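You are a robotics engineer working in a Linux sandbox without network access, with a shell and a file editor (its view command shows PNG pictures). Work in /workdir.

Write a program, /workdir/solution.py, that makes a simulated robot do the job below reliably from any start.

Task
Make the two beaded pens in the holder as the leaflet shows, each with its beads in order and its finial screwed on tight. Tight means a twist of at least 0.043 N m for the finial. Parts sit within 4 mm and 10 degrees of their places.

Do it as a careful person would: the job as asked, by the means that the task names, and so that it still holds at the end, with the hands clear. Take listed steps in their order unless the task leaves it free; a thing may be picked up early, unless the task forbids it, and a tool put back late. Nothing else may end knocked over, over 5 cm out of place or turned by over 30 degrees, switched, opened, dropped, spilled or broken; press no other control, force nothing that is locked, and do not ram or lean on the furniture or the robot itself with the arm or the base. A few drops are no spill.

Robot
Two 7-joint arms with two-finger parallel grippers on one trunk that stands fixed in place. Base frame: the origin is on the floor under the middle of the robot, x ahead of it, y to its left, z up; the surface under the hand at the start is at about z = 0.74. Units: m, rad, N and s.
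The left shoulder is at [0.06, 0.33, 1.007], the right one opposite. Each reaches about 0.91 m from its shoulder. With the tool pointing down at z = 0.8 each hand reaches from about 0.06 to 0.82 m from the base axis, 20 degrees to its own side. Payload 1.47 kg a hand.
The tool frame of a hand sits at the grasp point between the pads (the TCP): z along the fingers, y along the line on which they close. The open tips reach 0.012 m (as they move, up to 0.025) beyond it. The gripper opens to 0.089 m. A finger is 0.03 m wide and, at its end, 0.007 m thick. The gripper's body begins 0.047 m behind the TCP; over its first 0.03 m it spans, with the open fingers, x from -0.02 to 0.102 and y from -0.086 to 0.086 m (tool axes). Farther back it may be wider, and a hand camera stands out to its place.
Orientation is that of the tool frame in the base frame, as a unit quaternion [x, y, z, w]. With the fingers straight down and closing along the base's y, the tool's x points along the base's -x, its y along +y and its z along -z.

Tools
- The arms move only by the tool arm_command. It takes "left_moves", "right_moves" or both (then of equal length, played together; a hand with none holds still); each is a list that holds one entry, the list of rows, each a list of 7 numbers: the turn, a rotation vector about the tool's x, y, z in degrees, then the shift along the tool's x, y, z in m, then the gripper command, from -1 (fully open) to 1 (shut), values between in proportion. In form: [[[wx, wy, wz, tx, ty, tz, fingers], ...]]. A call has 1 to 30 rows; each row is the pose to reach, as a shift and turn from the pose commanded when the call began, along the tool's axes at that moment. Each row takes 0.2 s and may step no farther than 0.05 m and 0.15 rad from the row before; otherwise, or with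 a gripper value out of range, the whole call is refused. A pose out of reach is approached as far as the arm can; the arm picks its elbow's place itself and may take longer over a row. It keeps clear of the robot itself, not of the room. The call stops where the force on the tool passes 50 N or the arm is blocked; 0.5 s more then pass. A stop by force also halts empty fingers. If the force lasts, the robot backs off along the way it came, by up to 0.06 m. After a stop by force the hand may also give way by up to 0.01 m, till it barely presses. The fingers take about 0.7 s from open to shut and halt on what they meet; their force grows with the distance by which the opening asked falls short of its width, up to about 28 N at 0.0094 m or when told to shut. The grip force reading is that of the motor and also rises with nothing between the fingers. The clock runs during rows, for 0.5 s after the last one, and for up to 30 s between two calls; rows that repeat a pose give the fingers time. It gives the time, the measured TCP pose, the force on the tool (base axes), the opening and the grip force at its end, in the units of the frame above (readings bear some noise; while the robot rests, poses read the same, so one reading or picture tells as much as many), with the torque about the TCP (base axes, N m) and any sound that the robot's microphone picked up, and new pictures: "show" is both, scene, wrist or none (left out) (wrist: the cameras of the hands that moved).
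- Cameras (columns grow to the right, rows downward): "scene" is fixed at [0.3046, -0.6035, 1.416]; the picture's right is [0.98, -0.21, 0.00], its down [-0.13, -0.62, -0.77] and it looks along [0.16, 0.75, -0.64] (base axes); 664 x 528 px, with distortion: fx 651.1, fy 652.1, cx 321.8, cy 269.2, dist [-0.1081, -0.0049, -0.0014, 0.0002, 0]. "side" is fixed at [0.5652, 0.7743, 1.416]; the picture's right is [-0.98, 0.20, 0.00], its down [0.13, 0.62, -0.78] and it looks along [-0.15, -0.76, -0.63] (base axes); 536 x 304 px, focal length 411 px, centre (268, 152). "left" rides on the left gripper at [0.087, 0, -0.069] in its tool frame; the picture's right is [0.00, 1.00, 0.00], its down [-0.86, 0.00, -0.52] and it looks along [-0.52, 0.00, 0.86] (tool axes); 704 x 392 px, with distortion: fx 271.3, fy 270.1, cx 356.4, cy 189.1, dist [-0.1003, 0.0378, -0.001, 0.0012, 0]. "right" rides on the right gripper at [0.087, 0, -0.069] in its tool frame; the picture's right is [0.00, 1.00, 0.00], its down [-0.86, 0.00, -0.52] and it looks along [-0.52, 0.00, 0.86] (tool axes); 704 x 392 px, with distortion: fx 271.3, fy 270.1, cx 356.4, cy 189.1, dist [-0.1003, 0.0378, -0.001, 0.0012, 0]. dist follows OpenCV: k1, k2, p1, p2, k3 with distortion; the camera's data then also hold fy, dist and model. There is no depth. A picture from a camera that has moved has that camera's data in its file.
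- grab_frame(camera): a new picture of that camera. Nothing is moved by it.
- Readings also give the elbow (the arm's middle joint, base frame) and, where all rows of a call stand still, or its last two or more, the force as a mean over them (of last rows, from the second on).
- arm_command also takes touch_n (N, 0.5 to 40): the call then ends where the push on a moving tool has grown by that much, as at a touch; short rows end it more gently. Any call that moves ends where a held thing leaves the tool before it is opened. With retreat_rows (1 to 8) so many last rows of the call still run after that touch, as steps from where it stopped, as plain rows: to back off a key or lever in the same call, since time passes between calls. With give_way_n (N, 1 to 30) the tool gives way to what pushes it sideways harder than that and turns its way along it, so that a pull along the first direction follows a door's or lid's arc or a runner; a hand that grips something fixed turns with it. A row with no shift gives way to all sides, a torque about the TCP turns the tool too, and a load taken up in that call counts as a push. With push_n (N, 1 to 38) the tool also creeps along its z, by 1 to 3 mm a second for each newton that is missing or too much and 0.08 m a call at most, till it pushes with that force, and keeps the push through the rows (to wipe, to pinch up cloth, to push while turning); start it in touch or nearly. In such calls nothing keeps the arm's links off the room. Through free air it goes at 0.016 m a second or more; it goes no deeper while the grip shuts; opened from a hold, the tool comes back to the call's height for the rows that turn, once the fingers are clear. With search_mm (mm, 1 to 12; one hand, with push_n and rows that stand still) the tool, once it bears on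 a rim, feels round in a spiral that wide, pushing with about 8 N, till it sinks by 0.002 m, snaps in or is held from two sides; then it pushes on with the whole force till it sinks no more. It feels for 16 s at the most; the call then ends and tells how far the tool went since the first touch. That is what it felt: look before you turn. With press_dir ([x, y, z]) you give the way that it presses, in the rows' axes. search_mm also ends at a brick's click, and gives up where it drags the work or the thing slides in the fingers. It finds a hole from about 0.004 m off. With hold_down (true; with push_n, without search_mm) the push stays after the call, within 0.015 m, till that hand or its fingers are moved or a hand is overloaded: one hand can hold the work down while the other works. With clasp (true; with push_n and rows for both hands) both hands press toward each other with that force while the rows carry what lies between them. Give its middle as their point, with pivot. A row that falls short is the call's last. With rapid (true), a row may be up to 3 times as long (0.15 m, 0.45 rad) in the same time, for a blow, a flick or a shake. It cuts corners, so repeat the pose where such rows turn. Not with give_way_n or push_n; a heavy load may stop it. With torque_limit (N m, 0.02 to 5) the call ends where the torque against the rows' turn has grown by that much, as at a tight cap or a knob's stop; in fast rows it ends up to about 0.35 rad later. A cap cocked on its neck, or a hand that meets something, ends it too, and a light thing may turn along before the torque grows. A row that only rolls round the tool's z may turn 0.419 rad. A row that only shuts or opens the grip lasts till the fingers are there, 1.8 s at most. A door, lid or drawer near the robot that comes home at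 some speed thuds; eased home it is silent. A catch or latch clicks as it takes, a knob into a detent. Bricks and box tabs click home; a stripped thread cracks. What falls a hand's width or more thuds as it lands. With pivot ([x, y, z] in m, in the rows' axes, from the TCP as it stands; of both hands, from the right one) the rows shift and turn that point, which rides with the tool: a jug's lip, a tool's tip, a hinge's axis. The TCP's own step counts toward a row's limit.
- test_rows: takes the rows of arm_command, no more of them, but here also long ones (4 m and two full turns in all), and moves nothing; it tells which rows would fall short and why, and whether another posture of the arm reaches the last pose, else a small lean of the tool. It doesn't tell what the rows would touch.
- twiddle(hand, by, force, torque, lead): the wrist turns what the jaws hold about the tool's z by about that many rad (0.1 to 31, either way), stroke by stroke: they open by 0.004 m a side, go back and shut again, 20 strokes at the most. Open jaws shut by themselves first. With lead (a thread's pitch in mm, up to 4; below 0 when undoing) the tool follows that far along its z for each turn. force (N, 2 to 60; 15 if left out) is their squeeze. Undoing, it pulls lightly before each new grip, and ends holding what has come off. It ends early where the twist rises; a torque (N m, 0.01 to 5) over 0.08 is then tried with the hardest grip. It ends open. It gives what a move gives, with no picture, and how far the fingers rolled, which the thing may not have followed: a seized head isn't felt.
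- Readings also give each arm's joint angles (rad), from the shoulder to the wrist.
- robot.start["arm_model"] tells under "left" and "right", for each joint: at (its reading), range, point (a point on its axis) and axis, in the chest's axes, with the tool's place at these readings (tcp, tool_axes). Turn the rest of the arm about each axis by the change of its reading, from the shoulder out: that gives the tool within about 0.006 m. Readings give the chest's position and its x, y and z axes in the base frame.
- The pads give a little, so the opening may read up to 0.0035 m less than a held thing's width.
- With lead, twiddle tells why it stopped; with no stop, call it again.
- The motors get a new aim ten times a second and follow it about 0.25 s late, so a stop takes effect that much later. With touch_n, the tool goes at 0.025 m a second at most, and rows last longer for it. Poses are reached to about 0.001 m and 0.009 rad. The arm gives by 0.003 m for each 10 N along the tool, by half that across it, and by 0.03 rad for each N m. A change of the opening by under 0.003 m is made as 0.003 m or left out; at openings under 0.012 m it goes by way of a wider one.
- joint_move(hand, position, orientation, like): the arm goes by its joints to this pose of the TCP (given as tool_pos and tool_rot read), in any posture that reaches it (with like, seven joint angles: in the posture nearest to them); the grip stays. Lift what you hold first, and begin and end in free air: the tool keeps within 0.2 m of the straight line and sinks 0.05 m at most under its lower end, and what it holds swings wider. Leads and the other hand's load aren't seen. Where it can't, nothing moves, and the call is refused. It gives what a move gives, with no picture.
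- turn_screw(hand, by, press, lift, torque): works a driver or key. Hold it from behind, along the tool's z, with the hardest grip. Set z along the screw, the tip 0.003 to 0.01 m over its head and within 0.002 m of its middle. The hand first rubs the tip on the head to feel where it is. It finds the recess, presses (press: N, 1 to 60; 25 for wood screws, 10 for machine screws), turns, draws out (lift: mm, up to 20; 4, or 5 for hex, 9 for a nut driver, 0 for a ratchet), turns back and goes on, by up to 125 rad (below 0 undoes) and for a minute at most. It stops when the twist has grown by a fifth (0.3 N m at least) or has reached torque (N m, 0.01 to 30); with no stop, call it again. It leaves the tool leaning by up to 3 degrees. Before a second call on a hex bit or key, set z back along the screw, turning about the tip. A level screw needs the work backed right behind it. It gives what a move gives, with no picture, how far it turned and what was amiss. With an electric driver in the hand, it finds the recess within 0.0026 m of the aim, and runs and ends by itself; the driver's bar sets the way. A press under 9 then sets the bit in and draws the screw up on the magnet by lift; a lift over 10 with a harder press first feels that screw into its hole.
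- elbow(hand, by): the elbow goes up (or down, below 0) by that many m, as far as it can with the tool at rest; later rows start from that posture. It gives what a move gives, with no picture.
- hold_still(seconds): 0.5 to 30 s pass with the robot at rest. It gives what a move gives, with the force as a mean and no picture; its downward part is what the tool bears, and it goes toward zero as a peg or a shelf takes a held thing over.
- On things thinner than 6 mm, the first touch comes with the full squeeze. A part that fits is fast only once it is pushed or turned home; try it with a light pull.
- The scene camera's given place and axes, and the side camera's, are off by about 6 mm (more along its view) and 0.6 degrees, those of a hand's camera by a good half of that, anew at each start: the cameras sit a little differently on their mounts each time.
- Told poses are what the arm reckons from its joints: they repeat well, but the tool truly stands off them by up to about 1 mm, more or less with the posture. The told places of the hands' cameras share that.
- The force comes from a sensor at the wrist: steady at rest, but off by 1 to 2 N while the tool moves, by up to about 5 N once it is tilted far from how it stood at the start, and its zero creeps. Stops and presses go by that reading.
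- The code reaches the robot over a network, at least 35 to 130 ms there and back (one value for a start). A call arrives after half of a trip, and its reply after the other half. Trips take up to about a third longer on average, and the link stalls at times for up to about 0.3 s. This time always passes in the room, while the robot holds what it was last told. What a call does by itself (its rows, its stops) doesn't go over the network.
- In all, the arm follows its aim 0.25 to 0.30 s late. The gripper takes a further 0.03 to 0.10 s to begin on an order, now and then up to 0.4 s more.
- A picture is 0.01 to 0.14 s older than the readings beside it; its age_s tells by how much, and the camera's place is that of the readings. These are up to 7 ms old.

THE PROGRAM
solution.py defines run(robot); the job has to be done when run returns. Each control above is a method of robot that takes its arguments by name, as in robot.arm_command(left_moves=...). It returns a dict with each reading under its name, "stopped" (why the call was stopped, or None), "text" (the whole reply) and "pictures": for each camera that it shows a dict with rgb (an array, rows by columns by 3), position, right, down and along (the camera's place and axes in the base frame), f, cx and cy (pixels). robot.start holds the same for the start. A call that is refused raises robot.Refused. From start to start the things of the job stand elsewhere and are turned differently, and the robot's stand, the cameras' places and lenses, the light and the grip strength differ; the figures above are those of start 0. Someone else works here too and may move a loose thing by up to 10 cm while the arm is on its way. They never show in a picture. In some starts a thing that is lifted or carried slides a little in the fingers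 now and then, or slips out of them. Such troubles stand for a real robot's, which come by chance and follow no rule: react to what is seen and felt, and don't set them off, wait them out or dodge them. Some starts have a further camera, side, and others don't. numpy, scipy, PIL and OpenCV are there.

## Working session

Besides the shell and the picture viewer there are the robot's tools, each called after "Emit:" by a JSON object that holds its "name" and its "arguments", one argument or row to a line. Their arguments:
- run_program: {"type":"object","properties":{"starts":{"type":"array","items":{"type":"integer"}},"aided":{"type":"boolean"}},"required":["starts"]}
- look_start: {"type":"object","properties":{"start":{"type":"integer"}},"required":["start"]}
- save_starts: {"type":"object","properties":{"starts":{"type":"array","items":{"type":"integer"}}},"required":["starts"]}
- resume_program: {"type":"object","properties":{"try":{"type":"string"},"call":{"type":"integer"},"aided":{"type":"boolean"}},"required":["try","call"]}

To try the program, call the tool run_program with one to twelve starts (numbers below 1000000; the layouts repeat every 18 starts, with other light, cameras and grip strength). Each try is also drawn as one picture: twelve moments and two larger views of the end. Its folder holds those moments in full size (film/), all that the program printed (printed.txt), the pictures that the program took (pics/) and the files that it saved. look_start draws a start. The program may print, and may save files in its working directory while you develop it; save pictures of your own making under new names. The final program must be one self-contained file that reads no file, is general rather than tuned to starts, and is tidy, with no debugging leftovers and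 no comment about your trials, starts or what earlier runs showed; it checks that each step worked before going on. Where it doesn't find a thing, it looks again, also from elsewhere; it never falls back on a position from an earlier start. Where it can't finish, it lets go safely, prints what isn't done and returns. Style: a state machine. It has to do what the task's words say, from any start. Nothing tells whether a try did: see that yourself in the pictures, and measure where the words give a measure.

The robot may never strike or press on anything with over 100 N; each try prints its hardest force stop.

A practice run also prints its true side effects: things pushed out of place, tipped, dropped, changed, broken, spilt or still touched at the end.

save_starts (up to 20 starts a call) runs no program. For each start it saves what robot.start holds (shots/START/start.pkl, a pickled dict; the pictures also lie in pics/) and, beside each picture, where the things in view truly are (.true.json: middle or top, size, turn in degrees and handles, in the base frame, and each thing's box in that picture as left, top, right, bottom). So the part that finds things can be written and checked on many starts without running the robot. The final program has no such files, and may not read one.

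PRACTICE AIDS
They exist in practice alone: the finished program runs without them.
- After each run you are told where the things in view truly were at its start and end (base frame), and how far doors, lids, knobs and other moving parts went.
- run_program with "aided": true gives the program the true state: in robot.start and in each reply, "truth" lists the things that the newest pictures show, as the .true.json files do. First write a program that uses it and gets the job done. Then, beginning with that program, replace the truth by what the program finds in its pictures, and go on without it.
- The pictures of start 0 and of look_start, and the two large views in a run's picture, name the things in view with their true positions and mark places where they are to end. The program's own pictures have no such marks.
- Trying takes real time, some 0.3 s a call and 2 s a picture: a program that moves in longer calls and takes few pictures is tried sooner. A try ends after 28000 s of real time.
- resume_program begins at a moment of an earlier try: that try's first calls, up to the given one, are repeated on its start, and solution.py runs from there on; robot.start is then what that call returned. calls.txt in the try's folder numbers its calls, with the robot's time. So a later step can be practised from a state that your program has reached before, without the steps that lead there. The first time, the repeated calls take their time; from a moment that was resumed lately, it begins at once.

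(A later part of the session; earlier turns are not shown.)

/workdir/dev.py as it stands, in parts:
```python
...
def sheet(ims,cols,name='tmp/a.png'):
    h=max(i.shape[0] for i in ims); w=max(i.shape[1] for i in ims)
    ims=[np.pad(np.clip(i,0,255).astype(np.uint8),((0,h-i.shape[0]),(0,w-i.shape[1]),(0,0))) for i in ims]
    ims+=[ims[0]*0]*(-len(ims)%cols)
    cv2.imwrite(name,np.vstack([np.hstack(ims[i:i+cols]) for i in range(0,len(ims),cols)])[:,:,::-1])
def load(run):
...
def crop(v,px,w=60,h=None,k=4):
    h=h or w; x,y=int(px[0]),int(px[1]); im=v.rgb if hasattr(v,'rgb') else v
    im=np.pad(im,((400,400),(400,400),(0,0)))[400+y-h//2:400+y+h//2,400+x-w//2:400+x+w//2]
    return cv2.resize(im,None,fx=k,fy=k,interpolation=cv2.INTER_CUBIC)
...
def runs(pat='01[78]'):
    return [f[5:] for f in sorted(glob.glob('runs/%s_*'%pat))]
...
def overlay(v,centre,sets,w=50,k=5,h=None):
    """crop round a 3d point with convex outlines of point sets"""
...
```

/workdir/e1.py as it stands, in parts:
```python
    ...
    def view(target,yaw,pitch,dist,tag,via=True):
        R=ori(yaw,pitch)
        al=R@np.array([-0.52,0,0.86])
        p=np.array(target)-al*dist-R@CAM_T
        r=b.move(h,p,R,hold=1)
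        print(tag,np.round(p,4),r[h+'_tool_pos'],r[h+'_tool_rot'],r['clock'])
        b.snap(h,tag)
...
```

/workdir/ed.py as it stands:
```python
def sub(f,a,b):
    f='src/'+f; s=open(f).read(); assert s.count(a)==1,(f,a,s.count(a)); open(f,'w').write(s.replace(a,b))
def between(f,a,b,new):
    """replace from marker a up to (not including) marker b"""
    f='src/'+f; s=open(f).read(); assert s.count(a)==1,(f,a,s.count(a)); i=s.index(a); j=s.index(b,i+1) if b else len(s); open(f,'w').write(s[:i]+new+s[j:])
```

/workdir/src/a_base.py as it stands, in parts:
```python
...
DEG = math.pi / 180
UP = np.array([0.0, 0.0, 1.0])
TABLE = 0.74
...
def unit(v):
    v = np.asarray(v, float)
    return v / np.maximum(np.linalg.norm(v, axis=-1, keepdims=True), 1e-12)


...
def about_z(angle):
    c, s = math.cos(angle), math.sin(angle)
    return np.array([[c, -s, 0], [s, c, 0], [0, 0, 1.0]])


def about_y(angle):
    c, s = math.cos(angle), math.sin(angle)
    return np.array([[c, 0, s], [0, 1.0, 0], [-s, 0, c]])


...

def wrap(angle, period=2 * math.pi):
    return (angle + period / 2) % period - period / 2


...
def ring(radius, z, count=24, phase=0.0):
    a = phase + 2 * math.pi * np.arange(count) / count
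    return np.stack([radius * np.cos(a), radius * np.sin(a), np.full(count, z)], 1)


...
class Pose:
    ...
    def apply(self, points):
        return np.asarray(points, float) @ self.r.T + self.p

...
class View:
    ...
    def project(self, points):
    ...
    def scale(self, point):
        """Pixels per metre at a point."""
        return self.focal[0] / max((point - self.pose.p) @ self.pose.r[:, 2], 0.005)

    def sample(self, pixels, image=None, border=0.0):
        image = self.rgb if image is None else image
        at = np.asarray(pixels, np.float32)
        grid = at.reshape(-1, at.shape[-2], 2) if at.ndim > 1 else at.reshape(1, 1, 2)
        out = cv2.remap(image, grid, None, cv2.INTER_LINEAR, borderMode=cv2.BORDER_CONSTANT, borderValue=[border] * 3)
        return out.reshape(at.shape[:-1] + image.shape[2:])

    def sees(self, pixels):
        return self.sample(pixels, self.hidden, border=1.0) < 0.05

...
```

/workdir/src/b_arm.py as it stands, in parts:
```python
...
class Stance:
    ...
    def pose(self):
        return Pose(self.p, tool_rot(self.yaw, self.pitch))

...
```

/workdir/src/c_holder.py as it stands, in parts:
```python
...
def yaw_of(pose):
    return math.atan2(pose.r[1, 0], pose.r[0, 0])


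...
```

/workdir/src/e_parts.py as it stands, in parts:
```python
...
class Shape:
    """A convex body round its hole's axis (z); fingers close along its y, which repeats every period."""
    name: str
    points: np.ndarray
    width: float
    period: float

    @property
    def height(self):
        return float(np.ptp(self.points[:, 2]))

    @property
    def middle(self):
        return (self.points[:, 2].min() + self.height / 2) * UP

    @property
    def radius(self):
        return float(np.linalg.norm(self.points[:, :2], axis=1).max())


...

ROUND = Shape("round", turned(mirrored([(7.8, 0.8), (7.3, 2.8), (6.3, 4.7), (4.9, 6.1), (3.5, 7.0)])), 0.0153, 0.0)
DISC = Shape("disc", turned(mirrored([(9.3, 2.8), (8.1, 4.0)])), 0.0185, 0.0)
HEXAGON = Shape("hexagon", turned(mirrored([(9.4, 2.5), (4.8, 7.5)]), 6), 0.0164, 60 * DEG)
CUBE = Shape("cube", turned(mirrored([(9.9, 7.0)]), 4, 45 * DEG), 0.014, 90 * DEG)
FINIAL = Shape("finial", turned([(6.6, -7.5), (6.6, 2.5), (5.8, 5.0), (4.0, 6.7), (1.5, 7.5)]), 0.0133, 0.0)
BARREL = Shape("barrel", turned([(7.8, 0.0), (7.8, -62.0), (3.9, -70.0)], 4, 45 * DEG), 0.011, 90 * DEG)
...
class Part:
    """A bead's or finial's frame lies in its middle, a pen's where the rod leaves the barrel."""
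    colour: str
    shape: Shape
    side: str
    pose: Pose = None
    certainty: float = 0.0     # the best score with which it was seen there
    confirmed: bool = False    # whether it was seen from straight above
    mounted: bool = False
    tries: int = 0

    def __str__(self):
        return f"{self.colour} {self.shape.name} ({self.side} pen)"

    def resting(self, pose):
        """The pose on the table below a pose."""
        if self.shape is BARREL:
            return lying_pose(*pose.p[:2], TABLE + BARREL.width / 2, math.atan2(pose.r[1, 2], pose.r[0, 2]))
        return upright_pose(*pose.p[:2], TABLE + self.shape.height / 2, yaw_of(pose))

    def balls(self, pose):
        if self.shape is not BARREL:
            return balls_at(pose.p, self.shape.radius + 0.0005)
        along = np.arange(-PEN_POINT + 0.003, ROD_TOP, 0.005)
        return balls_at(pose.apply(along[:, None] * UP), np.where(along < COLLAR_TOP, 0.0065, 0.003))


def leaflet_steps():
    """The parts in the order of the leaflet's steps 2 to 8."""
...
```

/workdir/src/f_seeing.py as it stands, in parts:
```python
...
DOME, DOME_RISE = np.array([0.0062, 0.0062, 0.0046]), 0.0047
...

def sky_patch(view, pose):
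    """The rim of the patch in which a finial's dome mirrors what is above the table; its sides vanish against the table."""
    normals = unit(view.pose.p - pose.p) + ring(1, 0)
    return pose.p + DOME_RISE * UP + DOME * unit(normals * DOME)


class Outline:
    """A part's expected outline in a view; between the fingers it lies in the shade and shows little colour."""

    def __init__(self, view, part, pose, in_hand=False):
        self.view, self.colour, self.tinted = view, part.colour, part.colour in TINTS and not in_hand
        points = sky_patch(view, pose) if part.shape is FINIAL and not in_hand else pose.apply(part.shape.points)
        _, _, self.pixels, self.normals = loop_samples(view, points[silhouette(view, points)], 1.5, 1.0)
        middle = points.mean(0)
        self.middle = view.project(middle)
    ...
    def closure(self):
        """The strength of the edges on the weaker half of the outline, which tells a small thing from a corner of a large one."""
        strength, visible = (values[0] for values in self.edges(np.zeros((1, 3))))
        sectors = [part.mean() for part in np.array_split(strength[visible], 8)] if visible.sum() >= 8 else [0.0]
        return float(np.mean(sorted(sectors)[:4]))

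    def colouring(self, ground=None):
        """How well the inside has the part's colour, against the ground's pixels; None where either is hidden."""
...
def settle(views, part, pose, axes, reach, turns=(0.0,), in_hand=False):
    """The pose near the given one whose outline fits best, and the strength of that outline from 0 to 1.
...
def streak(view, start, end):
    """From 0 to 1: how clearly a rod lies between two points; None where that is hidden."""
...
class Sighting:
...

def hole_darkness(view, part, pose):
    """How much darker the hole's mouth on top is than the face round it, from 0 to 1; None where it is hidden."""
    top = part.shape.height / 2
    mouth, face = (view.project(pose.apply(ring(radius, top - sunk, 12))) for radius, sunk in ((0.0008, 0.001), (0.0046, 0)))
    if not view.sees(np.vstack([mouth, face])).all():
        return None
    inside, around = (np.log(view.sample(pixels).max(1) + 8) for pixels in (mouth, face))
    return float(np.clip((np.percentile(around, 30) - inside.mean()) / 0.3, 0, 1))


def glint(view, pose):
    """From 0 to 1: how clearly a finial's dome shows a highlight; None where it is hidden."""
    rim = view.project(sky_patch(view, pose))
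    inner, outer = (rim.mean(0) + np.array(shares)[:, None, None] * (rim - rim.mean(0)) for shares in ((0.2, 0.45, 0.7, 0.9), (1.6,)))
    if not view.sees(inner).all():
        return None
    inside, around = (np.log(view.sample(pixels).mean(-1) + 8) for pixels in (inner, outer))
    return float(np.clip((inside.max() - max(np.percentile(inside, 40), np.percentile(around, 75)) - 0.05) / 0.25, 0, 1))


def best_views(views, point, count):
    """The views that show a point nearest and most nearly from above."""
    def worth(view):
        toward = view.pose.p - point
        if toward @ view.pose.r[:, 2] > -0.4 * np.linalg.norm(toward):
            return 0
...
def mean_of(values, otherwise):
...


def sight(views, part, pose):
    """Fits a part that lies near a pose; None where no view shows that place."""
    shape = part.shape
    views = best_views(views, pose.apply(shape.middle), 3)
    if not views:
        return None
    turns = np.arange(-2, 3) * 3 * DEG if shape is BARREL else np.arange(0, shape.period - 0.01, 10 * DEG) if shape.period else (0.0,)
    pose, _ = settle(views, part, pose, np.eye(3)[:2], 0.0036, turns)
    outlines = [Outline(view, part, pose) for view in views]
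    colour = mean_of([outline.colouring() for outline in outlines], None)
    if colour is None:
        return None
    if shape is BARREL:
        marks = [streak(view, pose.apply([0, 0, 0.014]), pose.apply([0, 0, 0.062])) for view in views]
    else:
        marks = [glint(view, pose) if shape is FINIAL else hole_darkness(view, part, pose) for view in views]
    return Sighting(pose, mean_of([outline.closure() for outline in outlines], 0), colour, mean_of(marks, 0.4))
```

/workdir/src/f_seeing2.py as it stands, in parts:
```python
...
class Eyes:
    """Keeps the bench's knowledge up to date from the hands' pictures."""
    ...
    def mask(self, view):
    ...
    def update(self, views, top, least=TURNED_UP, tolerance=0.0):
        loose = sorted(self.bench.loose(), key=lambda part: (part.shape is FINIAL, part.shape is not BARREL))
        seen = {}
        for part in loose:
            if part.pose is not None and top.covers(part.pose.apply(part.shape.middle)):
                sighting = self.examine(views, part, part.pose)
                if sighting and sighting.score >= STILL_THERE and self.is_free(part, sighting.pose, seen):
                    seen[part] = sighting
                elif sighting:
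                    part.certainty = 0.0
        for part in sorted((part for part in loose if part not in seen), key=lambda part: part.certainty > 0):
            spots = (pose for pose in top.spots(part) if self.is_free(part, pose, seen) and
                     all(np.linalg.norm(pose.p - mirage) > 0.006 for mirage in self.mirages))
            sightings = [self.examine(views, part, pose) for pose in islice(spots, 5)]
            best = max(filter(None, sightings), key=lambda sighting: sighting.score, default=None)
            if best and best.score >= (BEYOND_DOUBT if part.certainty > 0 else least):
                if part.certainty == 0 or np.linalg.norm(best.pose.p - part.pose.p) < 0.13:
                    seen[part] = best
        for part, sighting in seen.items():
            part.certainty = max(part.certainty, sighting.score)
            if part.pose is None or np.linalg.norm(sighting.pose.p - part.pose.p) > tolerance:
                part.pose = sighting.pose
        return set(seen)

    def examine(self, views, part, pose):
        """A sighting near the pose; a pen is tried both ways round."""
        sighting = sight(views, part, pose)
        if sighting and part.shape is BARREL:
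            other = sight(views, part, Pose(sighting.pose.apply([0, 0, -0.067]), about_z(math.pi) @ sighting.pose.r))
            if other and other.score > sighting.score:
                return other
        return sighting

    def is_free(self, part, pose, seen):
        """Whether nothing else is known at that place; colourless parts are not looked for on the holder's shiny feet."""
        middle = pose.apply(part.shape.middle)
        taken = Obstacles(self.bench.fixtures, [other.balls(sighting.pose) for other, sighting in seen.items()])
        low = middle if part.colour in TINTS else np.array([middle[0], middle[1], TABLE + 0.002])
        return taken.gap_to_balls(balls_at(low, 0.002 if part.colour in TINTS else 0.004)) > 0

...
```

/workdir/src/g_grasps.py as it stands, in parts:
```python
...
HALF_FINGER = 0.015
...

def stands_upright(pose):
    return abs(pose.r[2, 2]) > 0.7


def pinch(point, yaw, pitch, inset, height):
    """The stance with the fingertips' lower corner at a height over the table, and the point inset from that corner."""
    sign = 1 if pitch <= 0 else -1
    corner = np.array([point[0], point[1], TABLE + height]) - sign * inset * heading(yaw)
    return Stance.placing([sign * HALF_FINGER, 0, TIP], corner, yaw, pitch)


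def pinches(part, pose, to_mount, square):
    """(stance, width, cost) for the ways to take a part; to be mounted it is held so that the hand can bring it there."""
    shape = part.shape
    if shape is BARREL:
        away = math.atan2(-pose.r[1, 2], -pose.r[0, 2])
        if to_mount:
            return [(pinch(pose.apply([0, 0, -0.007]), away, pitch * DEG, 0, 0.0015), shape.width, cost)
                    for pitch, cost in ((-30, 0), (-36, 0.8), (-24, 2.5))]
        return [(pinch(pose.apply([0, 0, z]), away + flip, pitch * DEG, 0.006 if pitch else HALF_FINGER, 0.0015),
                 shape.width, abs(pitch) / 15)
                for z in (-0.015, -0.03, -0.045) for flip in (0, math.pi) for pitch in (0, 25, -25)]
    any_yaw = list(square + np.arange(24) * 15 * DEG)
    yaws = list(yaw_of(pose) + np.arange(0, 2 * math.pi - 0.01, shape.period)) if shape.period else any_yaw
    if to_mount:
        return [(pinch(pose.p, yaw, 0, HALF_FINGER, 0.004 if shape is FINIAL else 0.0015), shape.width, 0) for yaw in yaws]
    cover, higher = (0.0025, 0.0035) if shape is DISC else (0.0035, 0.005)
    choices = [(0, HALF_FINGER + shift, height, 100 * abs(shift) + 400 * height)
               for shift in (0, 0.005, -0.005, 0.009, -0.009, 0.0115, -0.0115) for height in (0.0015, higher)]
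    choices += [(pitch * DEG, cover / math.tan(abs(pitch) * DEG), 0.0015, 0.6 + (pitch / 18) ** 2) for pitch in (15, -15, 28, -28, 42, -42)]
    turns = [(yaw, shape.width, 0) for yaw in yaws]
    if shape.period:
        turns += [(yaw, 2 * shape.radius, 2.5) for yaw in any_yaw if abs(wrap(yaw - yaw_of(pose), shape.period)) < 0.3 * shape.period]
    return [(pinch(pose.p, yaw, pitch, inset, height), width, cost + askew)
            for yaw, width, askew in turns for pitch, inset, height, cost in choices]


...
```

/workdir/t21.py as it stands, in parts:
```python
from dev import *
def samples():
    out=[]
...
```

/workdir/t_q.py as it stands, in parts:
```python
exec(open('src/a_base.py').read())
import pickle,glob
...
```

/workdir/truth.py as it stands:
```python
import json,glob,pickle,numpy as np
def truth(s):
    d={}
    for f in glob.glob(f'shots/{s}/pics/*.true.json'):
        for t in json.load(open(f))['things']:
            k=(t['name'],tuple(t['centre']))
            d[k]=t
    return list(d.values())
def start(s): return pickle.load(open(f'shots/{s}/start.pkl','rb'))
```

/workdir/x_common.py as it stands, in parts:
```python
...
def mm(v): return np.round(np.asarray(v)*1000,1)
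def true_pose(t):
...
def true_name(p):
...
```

View /workdir/tmp/a.png

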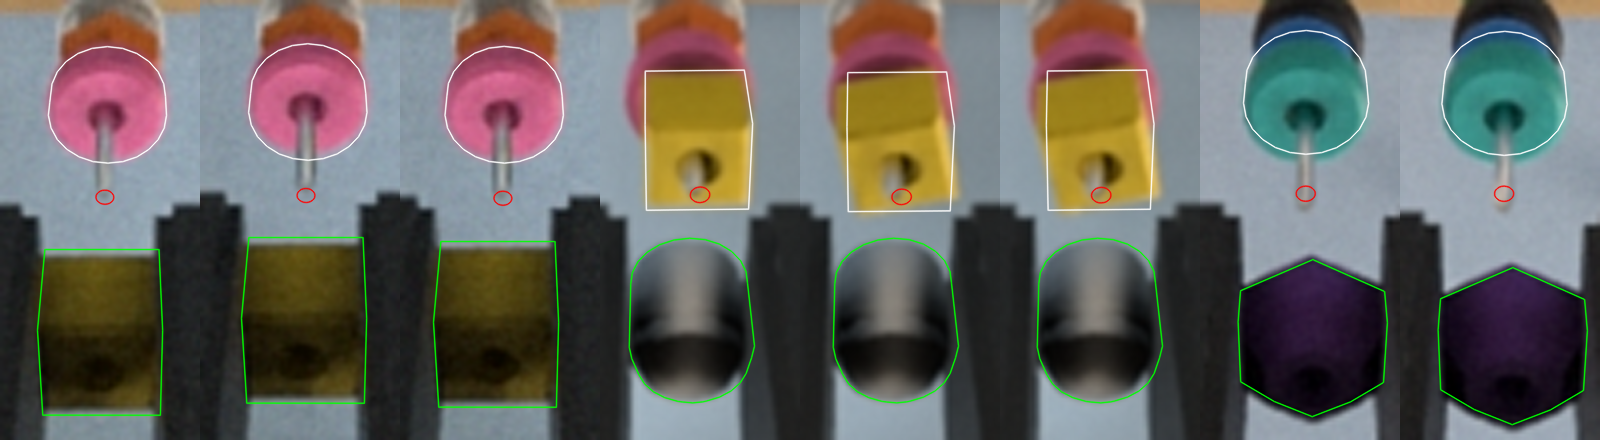

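```bash
cd /workdir && cat > t25.py <<'E'
from dev import *
import sys
for r in sum([runs(p) for p in sys.argv[1:]],[]):
    L=pickle.load(open(f'runs/{r}/log.pkl','rb')); P=leaflet_steps(); out=[]
    for k,p in enumerate(P):
        if not p.shape.period or p.shape is BARREL: continue
        seq=[];last=None
        for l in L:
            if l['mounted'][k] or (l['part']==k and l['tag'] in('align','verify')):
                t=[t for t in l['truth'] if t['name']==true_name(p)]
                if t:
                    y=round(wrap(yaw_of(true_pose(t[0])),p.shape.period)/DEG)
                    if last is None or abs(y-last)>=3: seq.append('%s%s:%d'%(l['tag'][0],l['part'],y)); last=y
        if abs(last)>=7: out.append(p.colour+' '+' '.join(seq))
    if out: print(r,' | '.join(out))
E
python t25.py 019 020 022
```

```text
019_start4 green a2:0 s12:-5 v12:-8 | purple a10:0 s12:-9 v12:-13
020_start21 orange a7:0 s13:-8 v13:-12 | yellow a11:0 s13:-8 v13:-13
020_start23 yellow a11:1 s13:10
020_start26 purple a10:1 s12:18 v12:15
022_start32 green a2:1 s12:-4 v12:-7
022_start35 orange a7:0 s13:10 v13:7 | yellow a11:0 s13:11
```

```bash
cd /workdir && python - <<'E'
from ed import *
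E_='e_parts.py'
sub(E_,'''    """A convex body round its hole's axis (z); fingers close along its y, which repeats every period."""
    name: str
    points: np.ndarray
    width: float
    period: float
''','''    """A convex body round its hole's axis (z); fingers close along its y, which repeats every period."""
    name: str
    points: np.ndarray
    width: float
    period: float
    tilts: tuple = ()          # of its axis, in degrees, at which it comes to rest after a fall
''')
sub(E_,'0.0153, 0.0)','0.0153, 0.0, (30, 50, 70, 90))')
sub(E_,'0.0185, 0.0)','0.0185, 0.0, (90,))')
sub(E_,'0.0164, 60 * DEG)','0.0164, 60 * DEG, (55, 90))')
sub(E_,'0.014, 90 * DEG)','0.014, 90 * DEG, (45, 90))')
sub(E_,'0.0133, 0.0)','0.0133, 0.0, (90, 180))')
sub(E_,'''    @property
    def radius(self):
        return float(np.linalg.norm(self.points[:, :2], axis=1).max())
''','''    @property
    def radius(self):
        return float(np.linalg.norm(self.points[:, :2], axis=1).max())

    def on_table(self, point, rot):
        return Pose(np.array([point[0], point[1], TABLE - (self.points @ rot[2]).min()]), rot)

    def tipped(self, point, tilt, direction):
        """On the table, on one of its faces, with its axis tilted toward a direction."""
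        return self.on_table(point, about_z(direction) @ about_y(tilt) @ about_z(math.pi / 2))
''')
sub(E_,'''    mounted: bool = False
''','''    upset: bool = False        # whether it may lie any way up
    mounted: bool = False
''')
between(E_,'    def resting','    def balls','''    def resting(self, pose):
        """The pose on the table below a pose."""
        if self.shape is BARREL:
            return self.shape.tipped(pose.p, math.pi / 2, bearing(pose.r[:, 2]))
        return self.shape.on_table(pose.p, about_z(yaw_of(pose)))

''')
sub('a_base.py','''def wrap(''','''def bearing(vector):
    return math.atan2(vector[1], vector[0])


def wrap(''')
E
cat > t26.py <<'E'
from dev import *
from t21 import samples
def patch(view,pose):
    normals=(unit(view.pose.p-pose.p)+ring(1,0))@pose.r
    return pose.apply(FINIAL.points[(normals@FINIAL.points.T).argmax(1)])
ims=[]
for r,b,part,t,V in samples():
    if part.shape is not FINIAL: continue
    c=np.array(t['centre']); print(r,t)
    for v in V:
        w=int(0.03*v.scale(c)); im=cv2.resize(crop(v,v.project(c),w,w,1),(300,300),interpolation=cv2.INTER_CUBIC); ims.append(im)
L=load('021_start2')
l=[l for l in L if l['part']==12 and l['tag']=='dropped'][0]; c=np.array([0.383,0.103,0.748]); v=l['view']; w=int(0.03*v.scale(c)); ims.append(cv2.resize(crop(v,v.project(c),w,w,1),(300,300),interpolation=cv2.INTER_CUBIC))
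L=load('020_start24'); c=np.array([0.557,-0.08,0.747])
for l in L[87:91]:
    v=l['view']; w=int(0.03*v.scale(c)); ims.append(cv2.resize(crop(v,v.project(c),w,w,1),(300,300),interpolation=cv2.INTER_CUBIC))
sheet(ims,5)
E
python t26.py
```

```text
021_start2 {'name': 'finial', 'centre': [0.479, 0.006, 0.746], 'size': [0.013, 0.013, 0.015], 'yaw': 33.0, 'tilt': 90, 'foot_top_z': [0.738, 0.755]}
021_start5 {'name': 'finial', 'centre': [0.394, 0.036, 0.746], 'size': [0.013, 0.013, 0.015], 'yaw': -69.0, 'tilt': 90, 'foot_top_z': [0.738, 0.755]}
```

View /workdir/tmp/a.png

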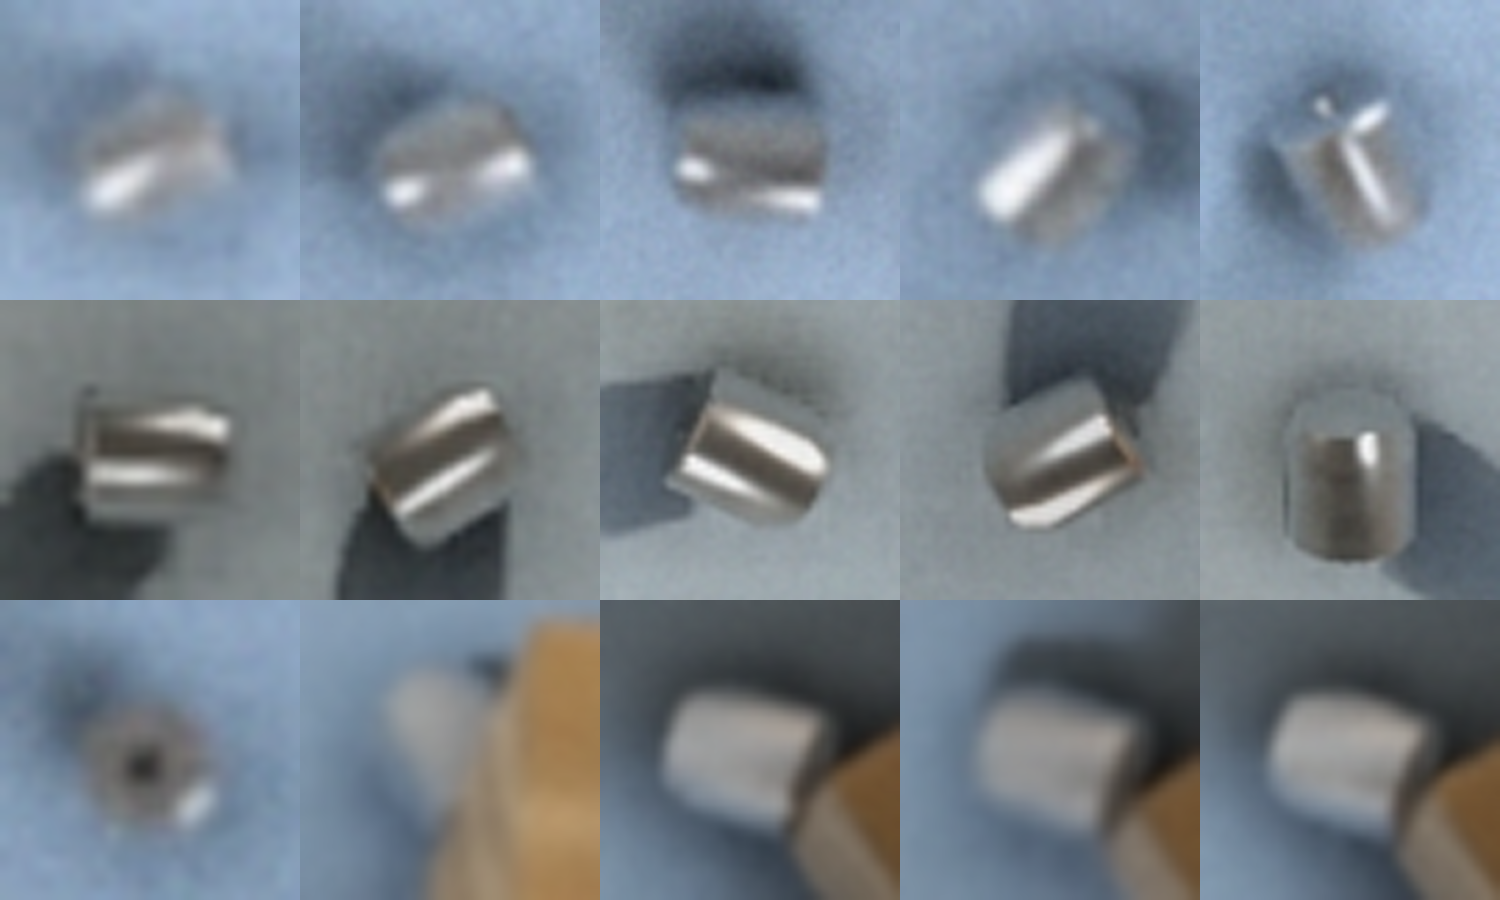

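```bash
cd /workdir && python - <<'E'
from ed import *
F='f_seeing.py'
between(F,'def sky_patch','class Outline','''def sky_patch(view, pose):
    """The rim of the patch in which a finial mirrors what is above the table; the rest of it vanishes against the table."""
    normals = unit(view.pose.p - pose.p) + ring(1, 0)
    if FINIAL.is_upright(pose):
        return pose.p + DOME_RISE * UP + DOME * unit(normals * DOME)
    points = pose.apply(FINIAL.points)
    return points[(normals @ points.T).argmax(1)]


''')
between(F,'def hole_darkness','def glint','''def hole_darkness(view, part, pose):
    """How much darker the hole's mouth is than the face round it, from 0 to 1; None where it is hidden or turned away."""
    facing = unit(view.pose.p - pose.p) @ pose.r[:, 2]
    end = -1 if facing < 0 or part.shape is FINIAL else 1
    top = part.shape.height / 2
    mouth, face = (view.project(pose.apply(ring(radius, end * z, 12))) for radius, z in ((0.0008, top - 0.001), (0.0046, top)))
    if end * facing < 0.45 or not view.sees(np.vstack([mouth, face])).all():
        return None
    inside, around = (np.log(view.sample(pixels).max(1) + 8) for pixels in (mouth, face))
    return float(np.clip((np.percentile(around, 30) - inside.mean()) / 0.3, 0, 1))


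def stripes(view, pose):
    """From 0 to 1: how nearly the reflections on a lying finial run along its axis; None where it is hidden."""
    side = unit(np.cross(pose.r[:, 2], view.pose.p - pose.p))
    angles = np.linspace(-1, 1, 15)[:, None]
    girth = FINIAL.radius * (np.cos(angles) * np.cross(side, pose.r[:, 2]) + np.sin(angles) * side)
    pixels = view.project(pose.apply(np.linspace(-0.006, 0.002, 8)[:, None] * UP)[:, None] + girth)
    if not view.sees(pixels).all():
        return None
    logs = np.log(view.sample(pixels) + 8)
    return float(np.clip(2 * logs.mean(0).var(0).sum() / (logs.var((0, 1)).sum() + 0.001) - 1, 0, 1))


''')
between(F,'def sight(',None,'''def mark_of(view, part, pose):
    if part.shape is BARREL:
        return streak(view, pose.apply([0, 0, 0.014]), pose.apply([0, 0, 0.062]))
    if part.shape is FINIAL and pose.r[2, 2] > -0.5:
        return glint(view, pose) if FINIAL.is_upright(pose) else stripes(view, pose)
    return hole_darkness(view, part, pose)


def sight(views, part, pose, turns=(0.0,)):
    """Fits a part that lies near a pose; None where no view shows it."""
    pose, _ = settle(views, part, pose, np.eye(3)[:2], 0.0036, turns)
    outlines = [Outline(view, part, pose) for view in views]
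    colour = mean_of([outline.colouring() for outline in outlines], None)
    if colour is None:
        return None
    return Sighting(pose, mean_of([outline.closure() for outline in outlines], 0), colour,
                    mean_of([mark_of(view, part, pose) for view in views], 0.4))


def best_of(sightings):
    return max(filter(None, sightings), key=lambda sighting: sighting.score, default=None)


def examine(views, part, pose):
    """The best sighting near a pose; a pen is tried both ways round, and a part that has fallen every way up."""
    shape = part.shape
    views = best_views(views, pose.apply(shape.middle), 6 if part.upset else 3)
    if not views:
        return None
    if shape is BARREL:
        turns = np.arange(-2, 3) * 3 * DEG
        first = sight(views, part, pose, turns)
        return first and best_of([first, sight(views, part, Pose(first.pose.apply([0, 0, -0.067]), about_z(math.pi) @ first.pose.r), turns)])
    upright = sight(views, part, part.resting(pose), np.arange(0, shape.period - 0.01, 10 * DEG) if shape.period else (0.0,))
    if not (part.upset and upright):
        return upright
    best = best_of([upright] + [sight(views, part, shape.tipped(upright.pose.p, tilt * DEG, direction * DEG))
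                                for tilt in shape.tilts for direction in (range(0, 360, 15) if tilt < 180 else [0])])
    return best_of(sight(views, part, Pose(best.pose.p, about_z(angle * DEG) @ best.pose.r)) for angle in (0, -5, 5))
''')
sub('e_parts.py','''    def on_table(self''','''    def is_upright(self, pose):
        """A bead may stand either way up."""
        return (pose.r[2, 2] if self is FINIAL else abs(pose.r[2, 2])) > 0.95

    def on_table(self''')
G='f_seeing2.py'
between(G,'    def examine','    def is_free','')
sub(G,'sighting = self.examine(views, part, part.pose)','sighting = examine(views, part, part.pose)')
sub(G,'''            sightings = [self.examine(views, part, pose) for pose in islice(spots, 5)]
            best = max(filter(None, sightings), key=lambda sighting: sighting.score, default=None)
''','''            best = best_of(examine(views, part, pose) for pose in islice(spots, 5))
''')
E
cat > t27.py <<'E'
from dev import *
from t21 import samples
ims=[]
for r,b,part,t,V in samples():
    c=np.array(t['centre']); part.upset=True
    for v in V: Eyes(b).mask(v)
    t0=time.time(); s=examine(V,part,Pose(c+np.array([0.001,-0.001,0]))); dt=time.time()-t0
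    s1=examine(V[1:2],part,Pose(c))
    part.upset=False; u=examine(V,part,Pose(c))
    tilt=math.acos(np.clip(s.pose.r[2,2],-1,1))/DEG
    print(part.colour,part.shape.name,t['tilt'],round(tilt),mm(s.pose.p-c),'sc %.2f o%.2f c%.2f m%.2f | upright %.2f | single %.2f | %.1fs'%(s.score,s.outline,s.colour,s.mark,u.score,s1.score,dt))
    for v in (V[1:]+V)[:4]:
        w=int(0.03*v.scale(c)); top=part.shape.height/2
        im=overlay(v,c,[(sky_patch(v,s.pose) if part.shape is FINIAL else s.pose.apply(part.shape.points),(255,255,255)),(s.pose.apply([[0,0,top*0.9],[0,0,top*2]]),(255,0,0))],w,4)
        ims.append(cv2.resize(im,(130,130),interpolation=cv2.INTER_AREA))
sheet(ims,12)
E
python t27.py
```

```text
green cube 90 90 [-0.3 -0.3  0. ] sc 0.54 o0.71 c1.00 m0.52 | upright 0.36 | single 0.55 | 0.7s
red round 69 70 [-0.8  0.1 -0.2] sc 0.87 o0.87 c1.00 m1.00 | upright 0.41 | single 0.62 | 1.5s
blue round 85 90 [-0.3 -0.5 -0.2] sc 0.56 o0.77 c1.00 m0.46 | upright 0.38 | single 0.56 | 1.5s
orange hexagon 55 55 [-0.4 -0.3  0.1] sc 0.75 o0.85 c1.00 m0.75 | upright 0.42 | single 0.62 | 0.6s
yellow cube 45 45 [-0.7  0.1  0.9] sc 0.85 o0.85 c1.00 m1.00 | upright 0.27 | single 0.87 | 0.7s
green cube 90 90 [-1.2  0.4  0. ] sc 0.52 o0.74 c1.00 m0.40 | upright 0.36 | single 0.57 | 0.5s
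red round 74 70 [-0.9  1.  -0.2] sc 0.87 o0.87 c1.00 m1.00 | upright 0.43 | single 0.61 | 1.4s
orange hexagon 125 55 [0.  1.2 0.1] sc 0.82 o0.82 c1.00 m1.00 | upright 0.40 | single 0.80 | 0.5s
chrome finial 90 90 [-1.1  1.3  0.6] sc 0.36 o0.47 c1.00 m0.54 | upright 0.19 | single 0.30 | 0.4s
red round 91 90 [ 0.2 -0.2 -0.2] sc 0.83 o0.86 c1.00 m0.93 | upright 0.42 | single 0.61 | 1.5s
black disc 95 90 [0.1 0.1 0.3] sc 0.51 o0.73 c0.98 m0.43 | upright 0.08 | single 0.51 | 0.4s
orange hexagon 55 55 [-0.5 -0.9  0.1] sc 0.82 o0.84 c0.98 m1.00 | upright 0.40 | single 0.84 | 0.6s
pink disc 16 0 [ 0.1 -0.8 -2. ] sc 0.78 o0.79 c0.98 m1.00 | upright 0.78 | single 0.82 | 0.4s
chrome finial 90 90 [1.9 0.8 0.6] sc 0.33 o0.45 c1.00 m0.49 | upright 0.17 | single 0.33 | 0.4s
green cube 45 45 [0.8 0.3 0.9] sc 0.75 o0.75 c1.00 m1.00 | upright 0.19 | single 0.79 | 0.7s
blue round 87 90 [ 0.3 -0.5 -0.2] sc 0.54 o0.77 c1.00 m0.40 | upright 0.36 | single 0.57 | 1.5s
```

View /workdir/tmp/a.png

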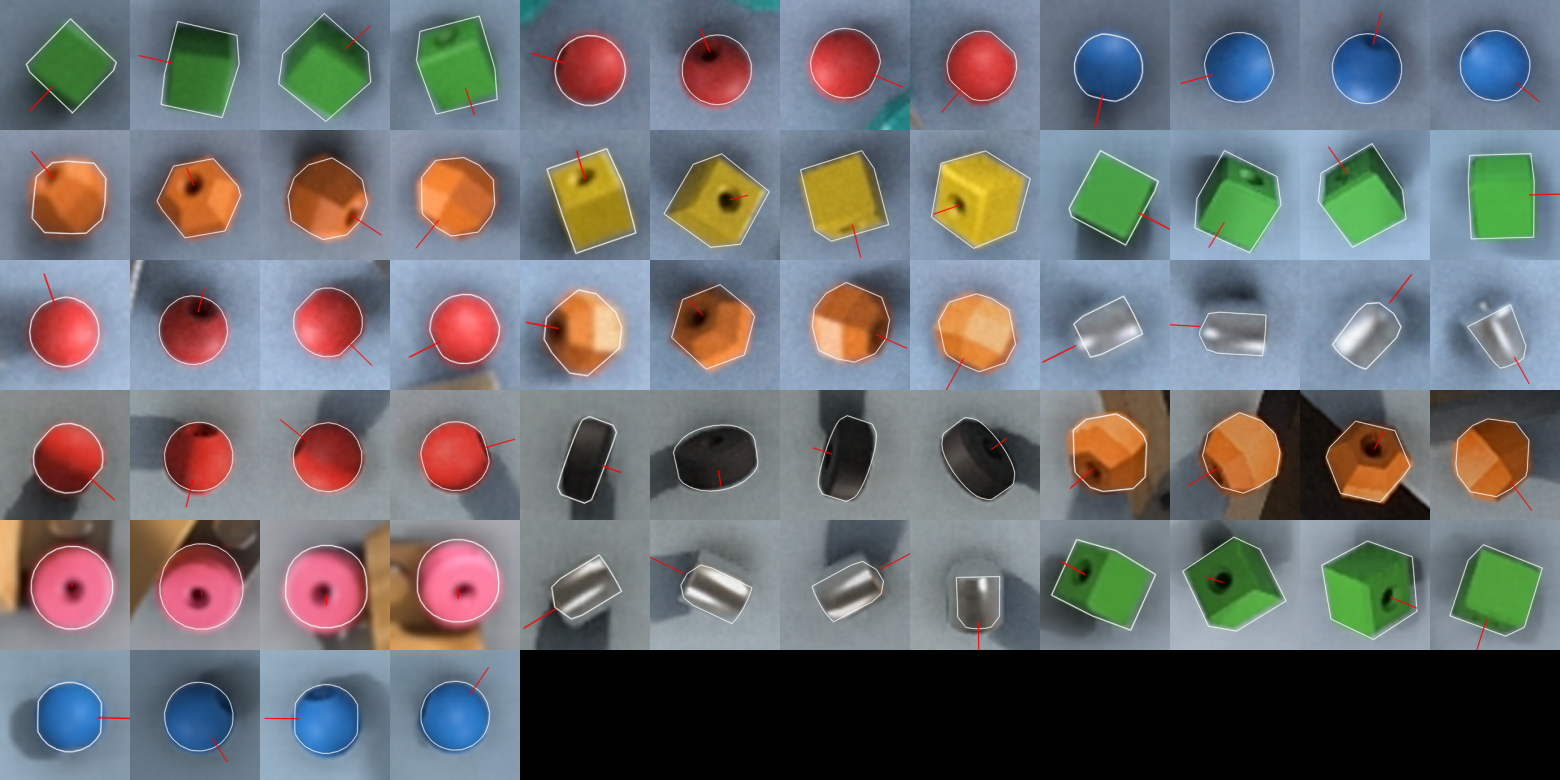

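```bash
cd /workdir && python - <<'E'
from ed import *
G='g_grasps.py'
between(G,'def stands_upright','def pinch(','')
sub(G,'''    any_yaw = list(square + np.arange(24) * 15 * DEG)
    yaws = list(yaw_of(pose) + np.arange(0, 2 * math.pi - 0.01, shape.period)) if shape.period else any_yaw
    if to_mount:
        return [(pinch(pose.p, yaw, 0, HALF_FINGER, 0.004 if shape is FINIAL else 0.0015), shape.width, 0) for yaw in yaws]
''','''    any_yaw = list(square + np.arange(24) * 15 * DEG)
    yaws = list(yaw_of(pose) + np.arange(0, 2 * math.pi - 0.01, shape.period)) if shape.period else any_yaw
    turns = [(yaw, shape.width, 0) for yaw in yaws]
    if not shape.is_upright(pose):
        turns = [(bearing(pose.r[:, 2]) + yaw, 2 * shape.radius, 0) for yaw in np.arange(0, 360, 180 if shape is DISC else 90) * DEG]
    elif to_mount:
        return [(pinch(pose.p, yaw, 0, HALF_FINGER, 0.004 if shape is FINIAL else 0.0015), shape.width, 0) for yaw in yaws]
    elif shape.period:
        turns += [(yaw, 2 * shape.radius, 2.5) for yaw in any_yaw if abs(wrap(yaw - yaw_of(pose), shape.period)) < 0.3 * shape.period]
''')
sub(G,'''    turns = [(yaw, shape.width, 0) for yaw in yaws]
    if shape.period:
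        turns += [(yaw, 2 * shape.radius, 2.5) for yaw in any_yaw if abs(wrap(yaw - yaw_of(pose), shape.period)) < 0.3 * shape.period]
    return''','''    return''')
E
sed -n 20,75p src/g_grasps.py
```

```text
    def above(self):
        return self.stance.shifted(-self.approach * self.stance.pose.r[:, 2])

    def gap(self, obstacles):
        return min(obstacles.gap_to_hand(self.stance.toward(self.above, share).pose, self.opening) for share in (0, 0.5, 1))


def pinch(point, yaw, pitch, inset, height):
    """The stance with the fingertips' lower corner at a height over the table, and the point inset from that corner."""
    sign = 1 if pitch <= 0 else -1
    corner = np.array([point[0], point[1], TABLE + height]) - sign * inset * heading(yaw)
    return Stance.placing([sign * HALF_FINGER, 0, TIP], corner, yaw, pitch)


def pinches(part, pose, to_mount, square):
    """(stance, width, cost) for the ways to take a part; to be mounted it is held so that the hand can bring it there."""
    shape = part.shape
    if shape is BARREL:
        away = math.atan2(-pose.r[1, 2], -pose.r[0, 2])
        if to_mount:
            return [(pinch(pose.apply([0, 0, -0.007]), away, pitch * DEG, 0, 0.0015), shape.width, cost)
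                    for pitch, cost in ((-30, 0), (-36, 0.8), (-24, 2.5))]
        return [(pinch(pose.apply([0, 0, z]), away + flip, pitch * DEG, 0.006 if pitch else HALF_FINGER, 0.0015),
                 shape.width, abs(pitch) / 15)
                for z in (-0.015, -0.03, -0.045) for flip in (0, math.pi) for pitch in (0, 25, -25)]
    any_yaw = list(square + np.arange(24) * 15 * DEG)
    yaws = list(yaw_of(pose) + np.arange(0, 2 * math.pi - 0.01, shape.period)) if shape.period else any_yaw
    turns = [(yaw, shape.width, 0) for yaw in yaws]
    if not shape.is_upright(pose):
        turns = [(bearing(pose.r[:, 2]) + yaw, 2 * shape.radius, 0) for yaw in np.arange(0, 360, 180 if shape is DISC else 90) * DEG]
    elif to_mount:
        return [(pinch(pose.p, yaw, 0, HALF_FINGER, 0.004 if shape is FINIAL else 0.0015), shape.width, 0) for yaw in yaws]
    elif shape.period:
        turns += [(yaw, 2 * shape.radius, 2.5) for yaw in any_yaw if abs(wrap(yaw - yaw_of(pose), shape.period)) < 0.3 * shape.period]
    cover, higher = (0.0025, 0.0035) if shape is DISC else (0.0035, 0.005)
    choices = [(0, HALF_FINGER + shift, height, 100 * abs(shift) + 400 * height)
               for shift in (0, 0.005, -0.005, 0.009, -0.009, 0.0115, -0.0115) for height in (0.0015, higher)]
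    choices += [(pitch * DEG, cover / math.tan(abs(pitch) * DEG), 0.0015, 0.6 + (pitch / 18) ** 2) for pitch in (15, -15, 28, -28, 42, -42)]
    return [(pinch(pose.p, yaw, pitch, inset, height), width, cost + askew)
            for yaw, width, askew in turns for pitch, inset, height, cost in choices]


def gripped(held):
    """Closing fingers centre a part between them and square it to their faces."""
    across, axis = np.array([0, 1.0, 0]), unit(held.r[:, 2] * [1, 0, 1])
    return Pose(held.p * [1, 0, 1], np.stack([np.cross(across, axis), across, axis], 1))


def upright_pitch(held):
    """The hand's pitch that sets a held part's axis upright."""
    return math.atan2(held.r[0, 2], -held.r[2, 2])


def entering_end(part):
    return np.array([0, 0, -PEN_POINT if part.shape is BARREL else -part.shape.height / 2])
```

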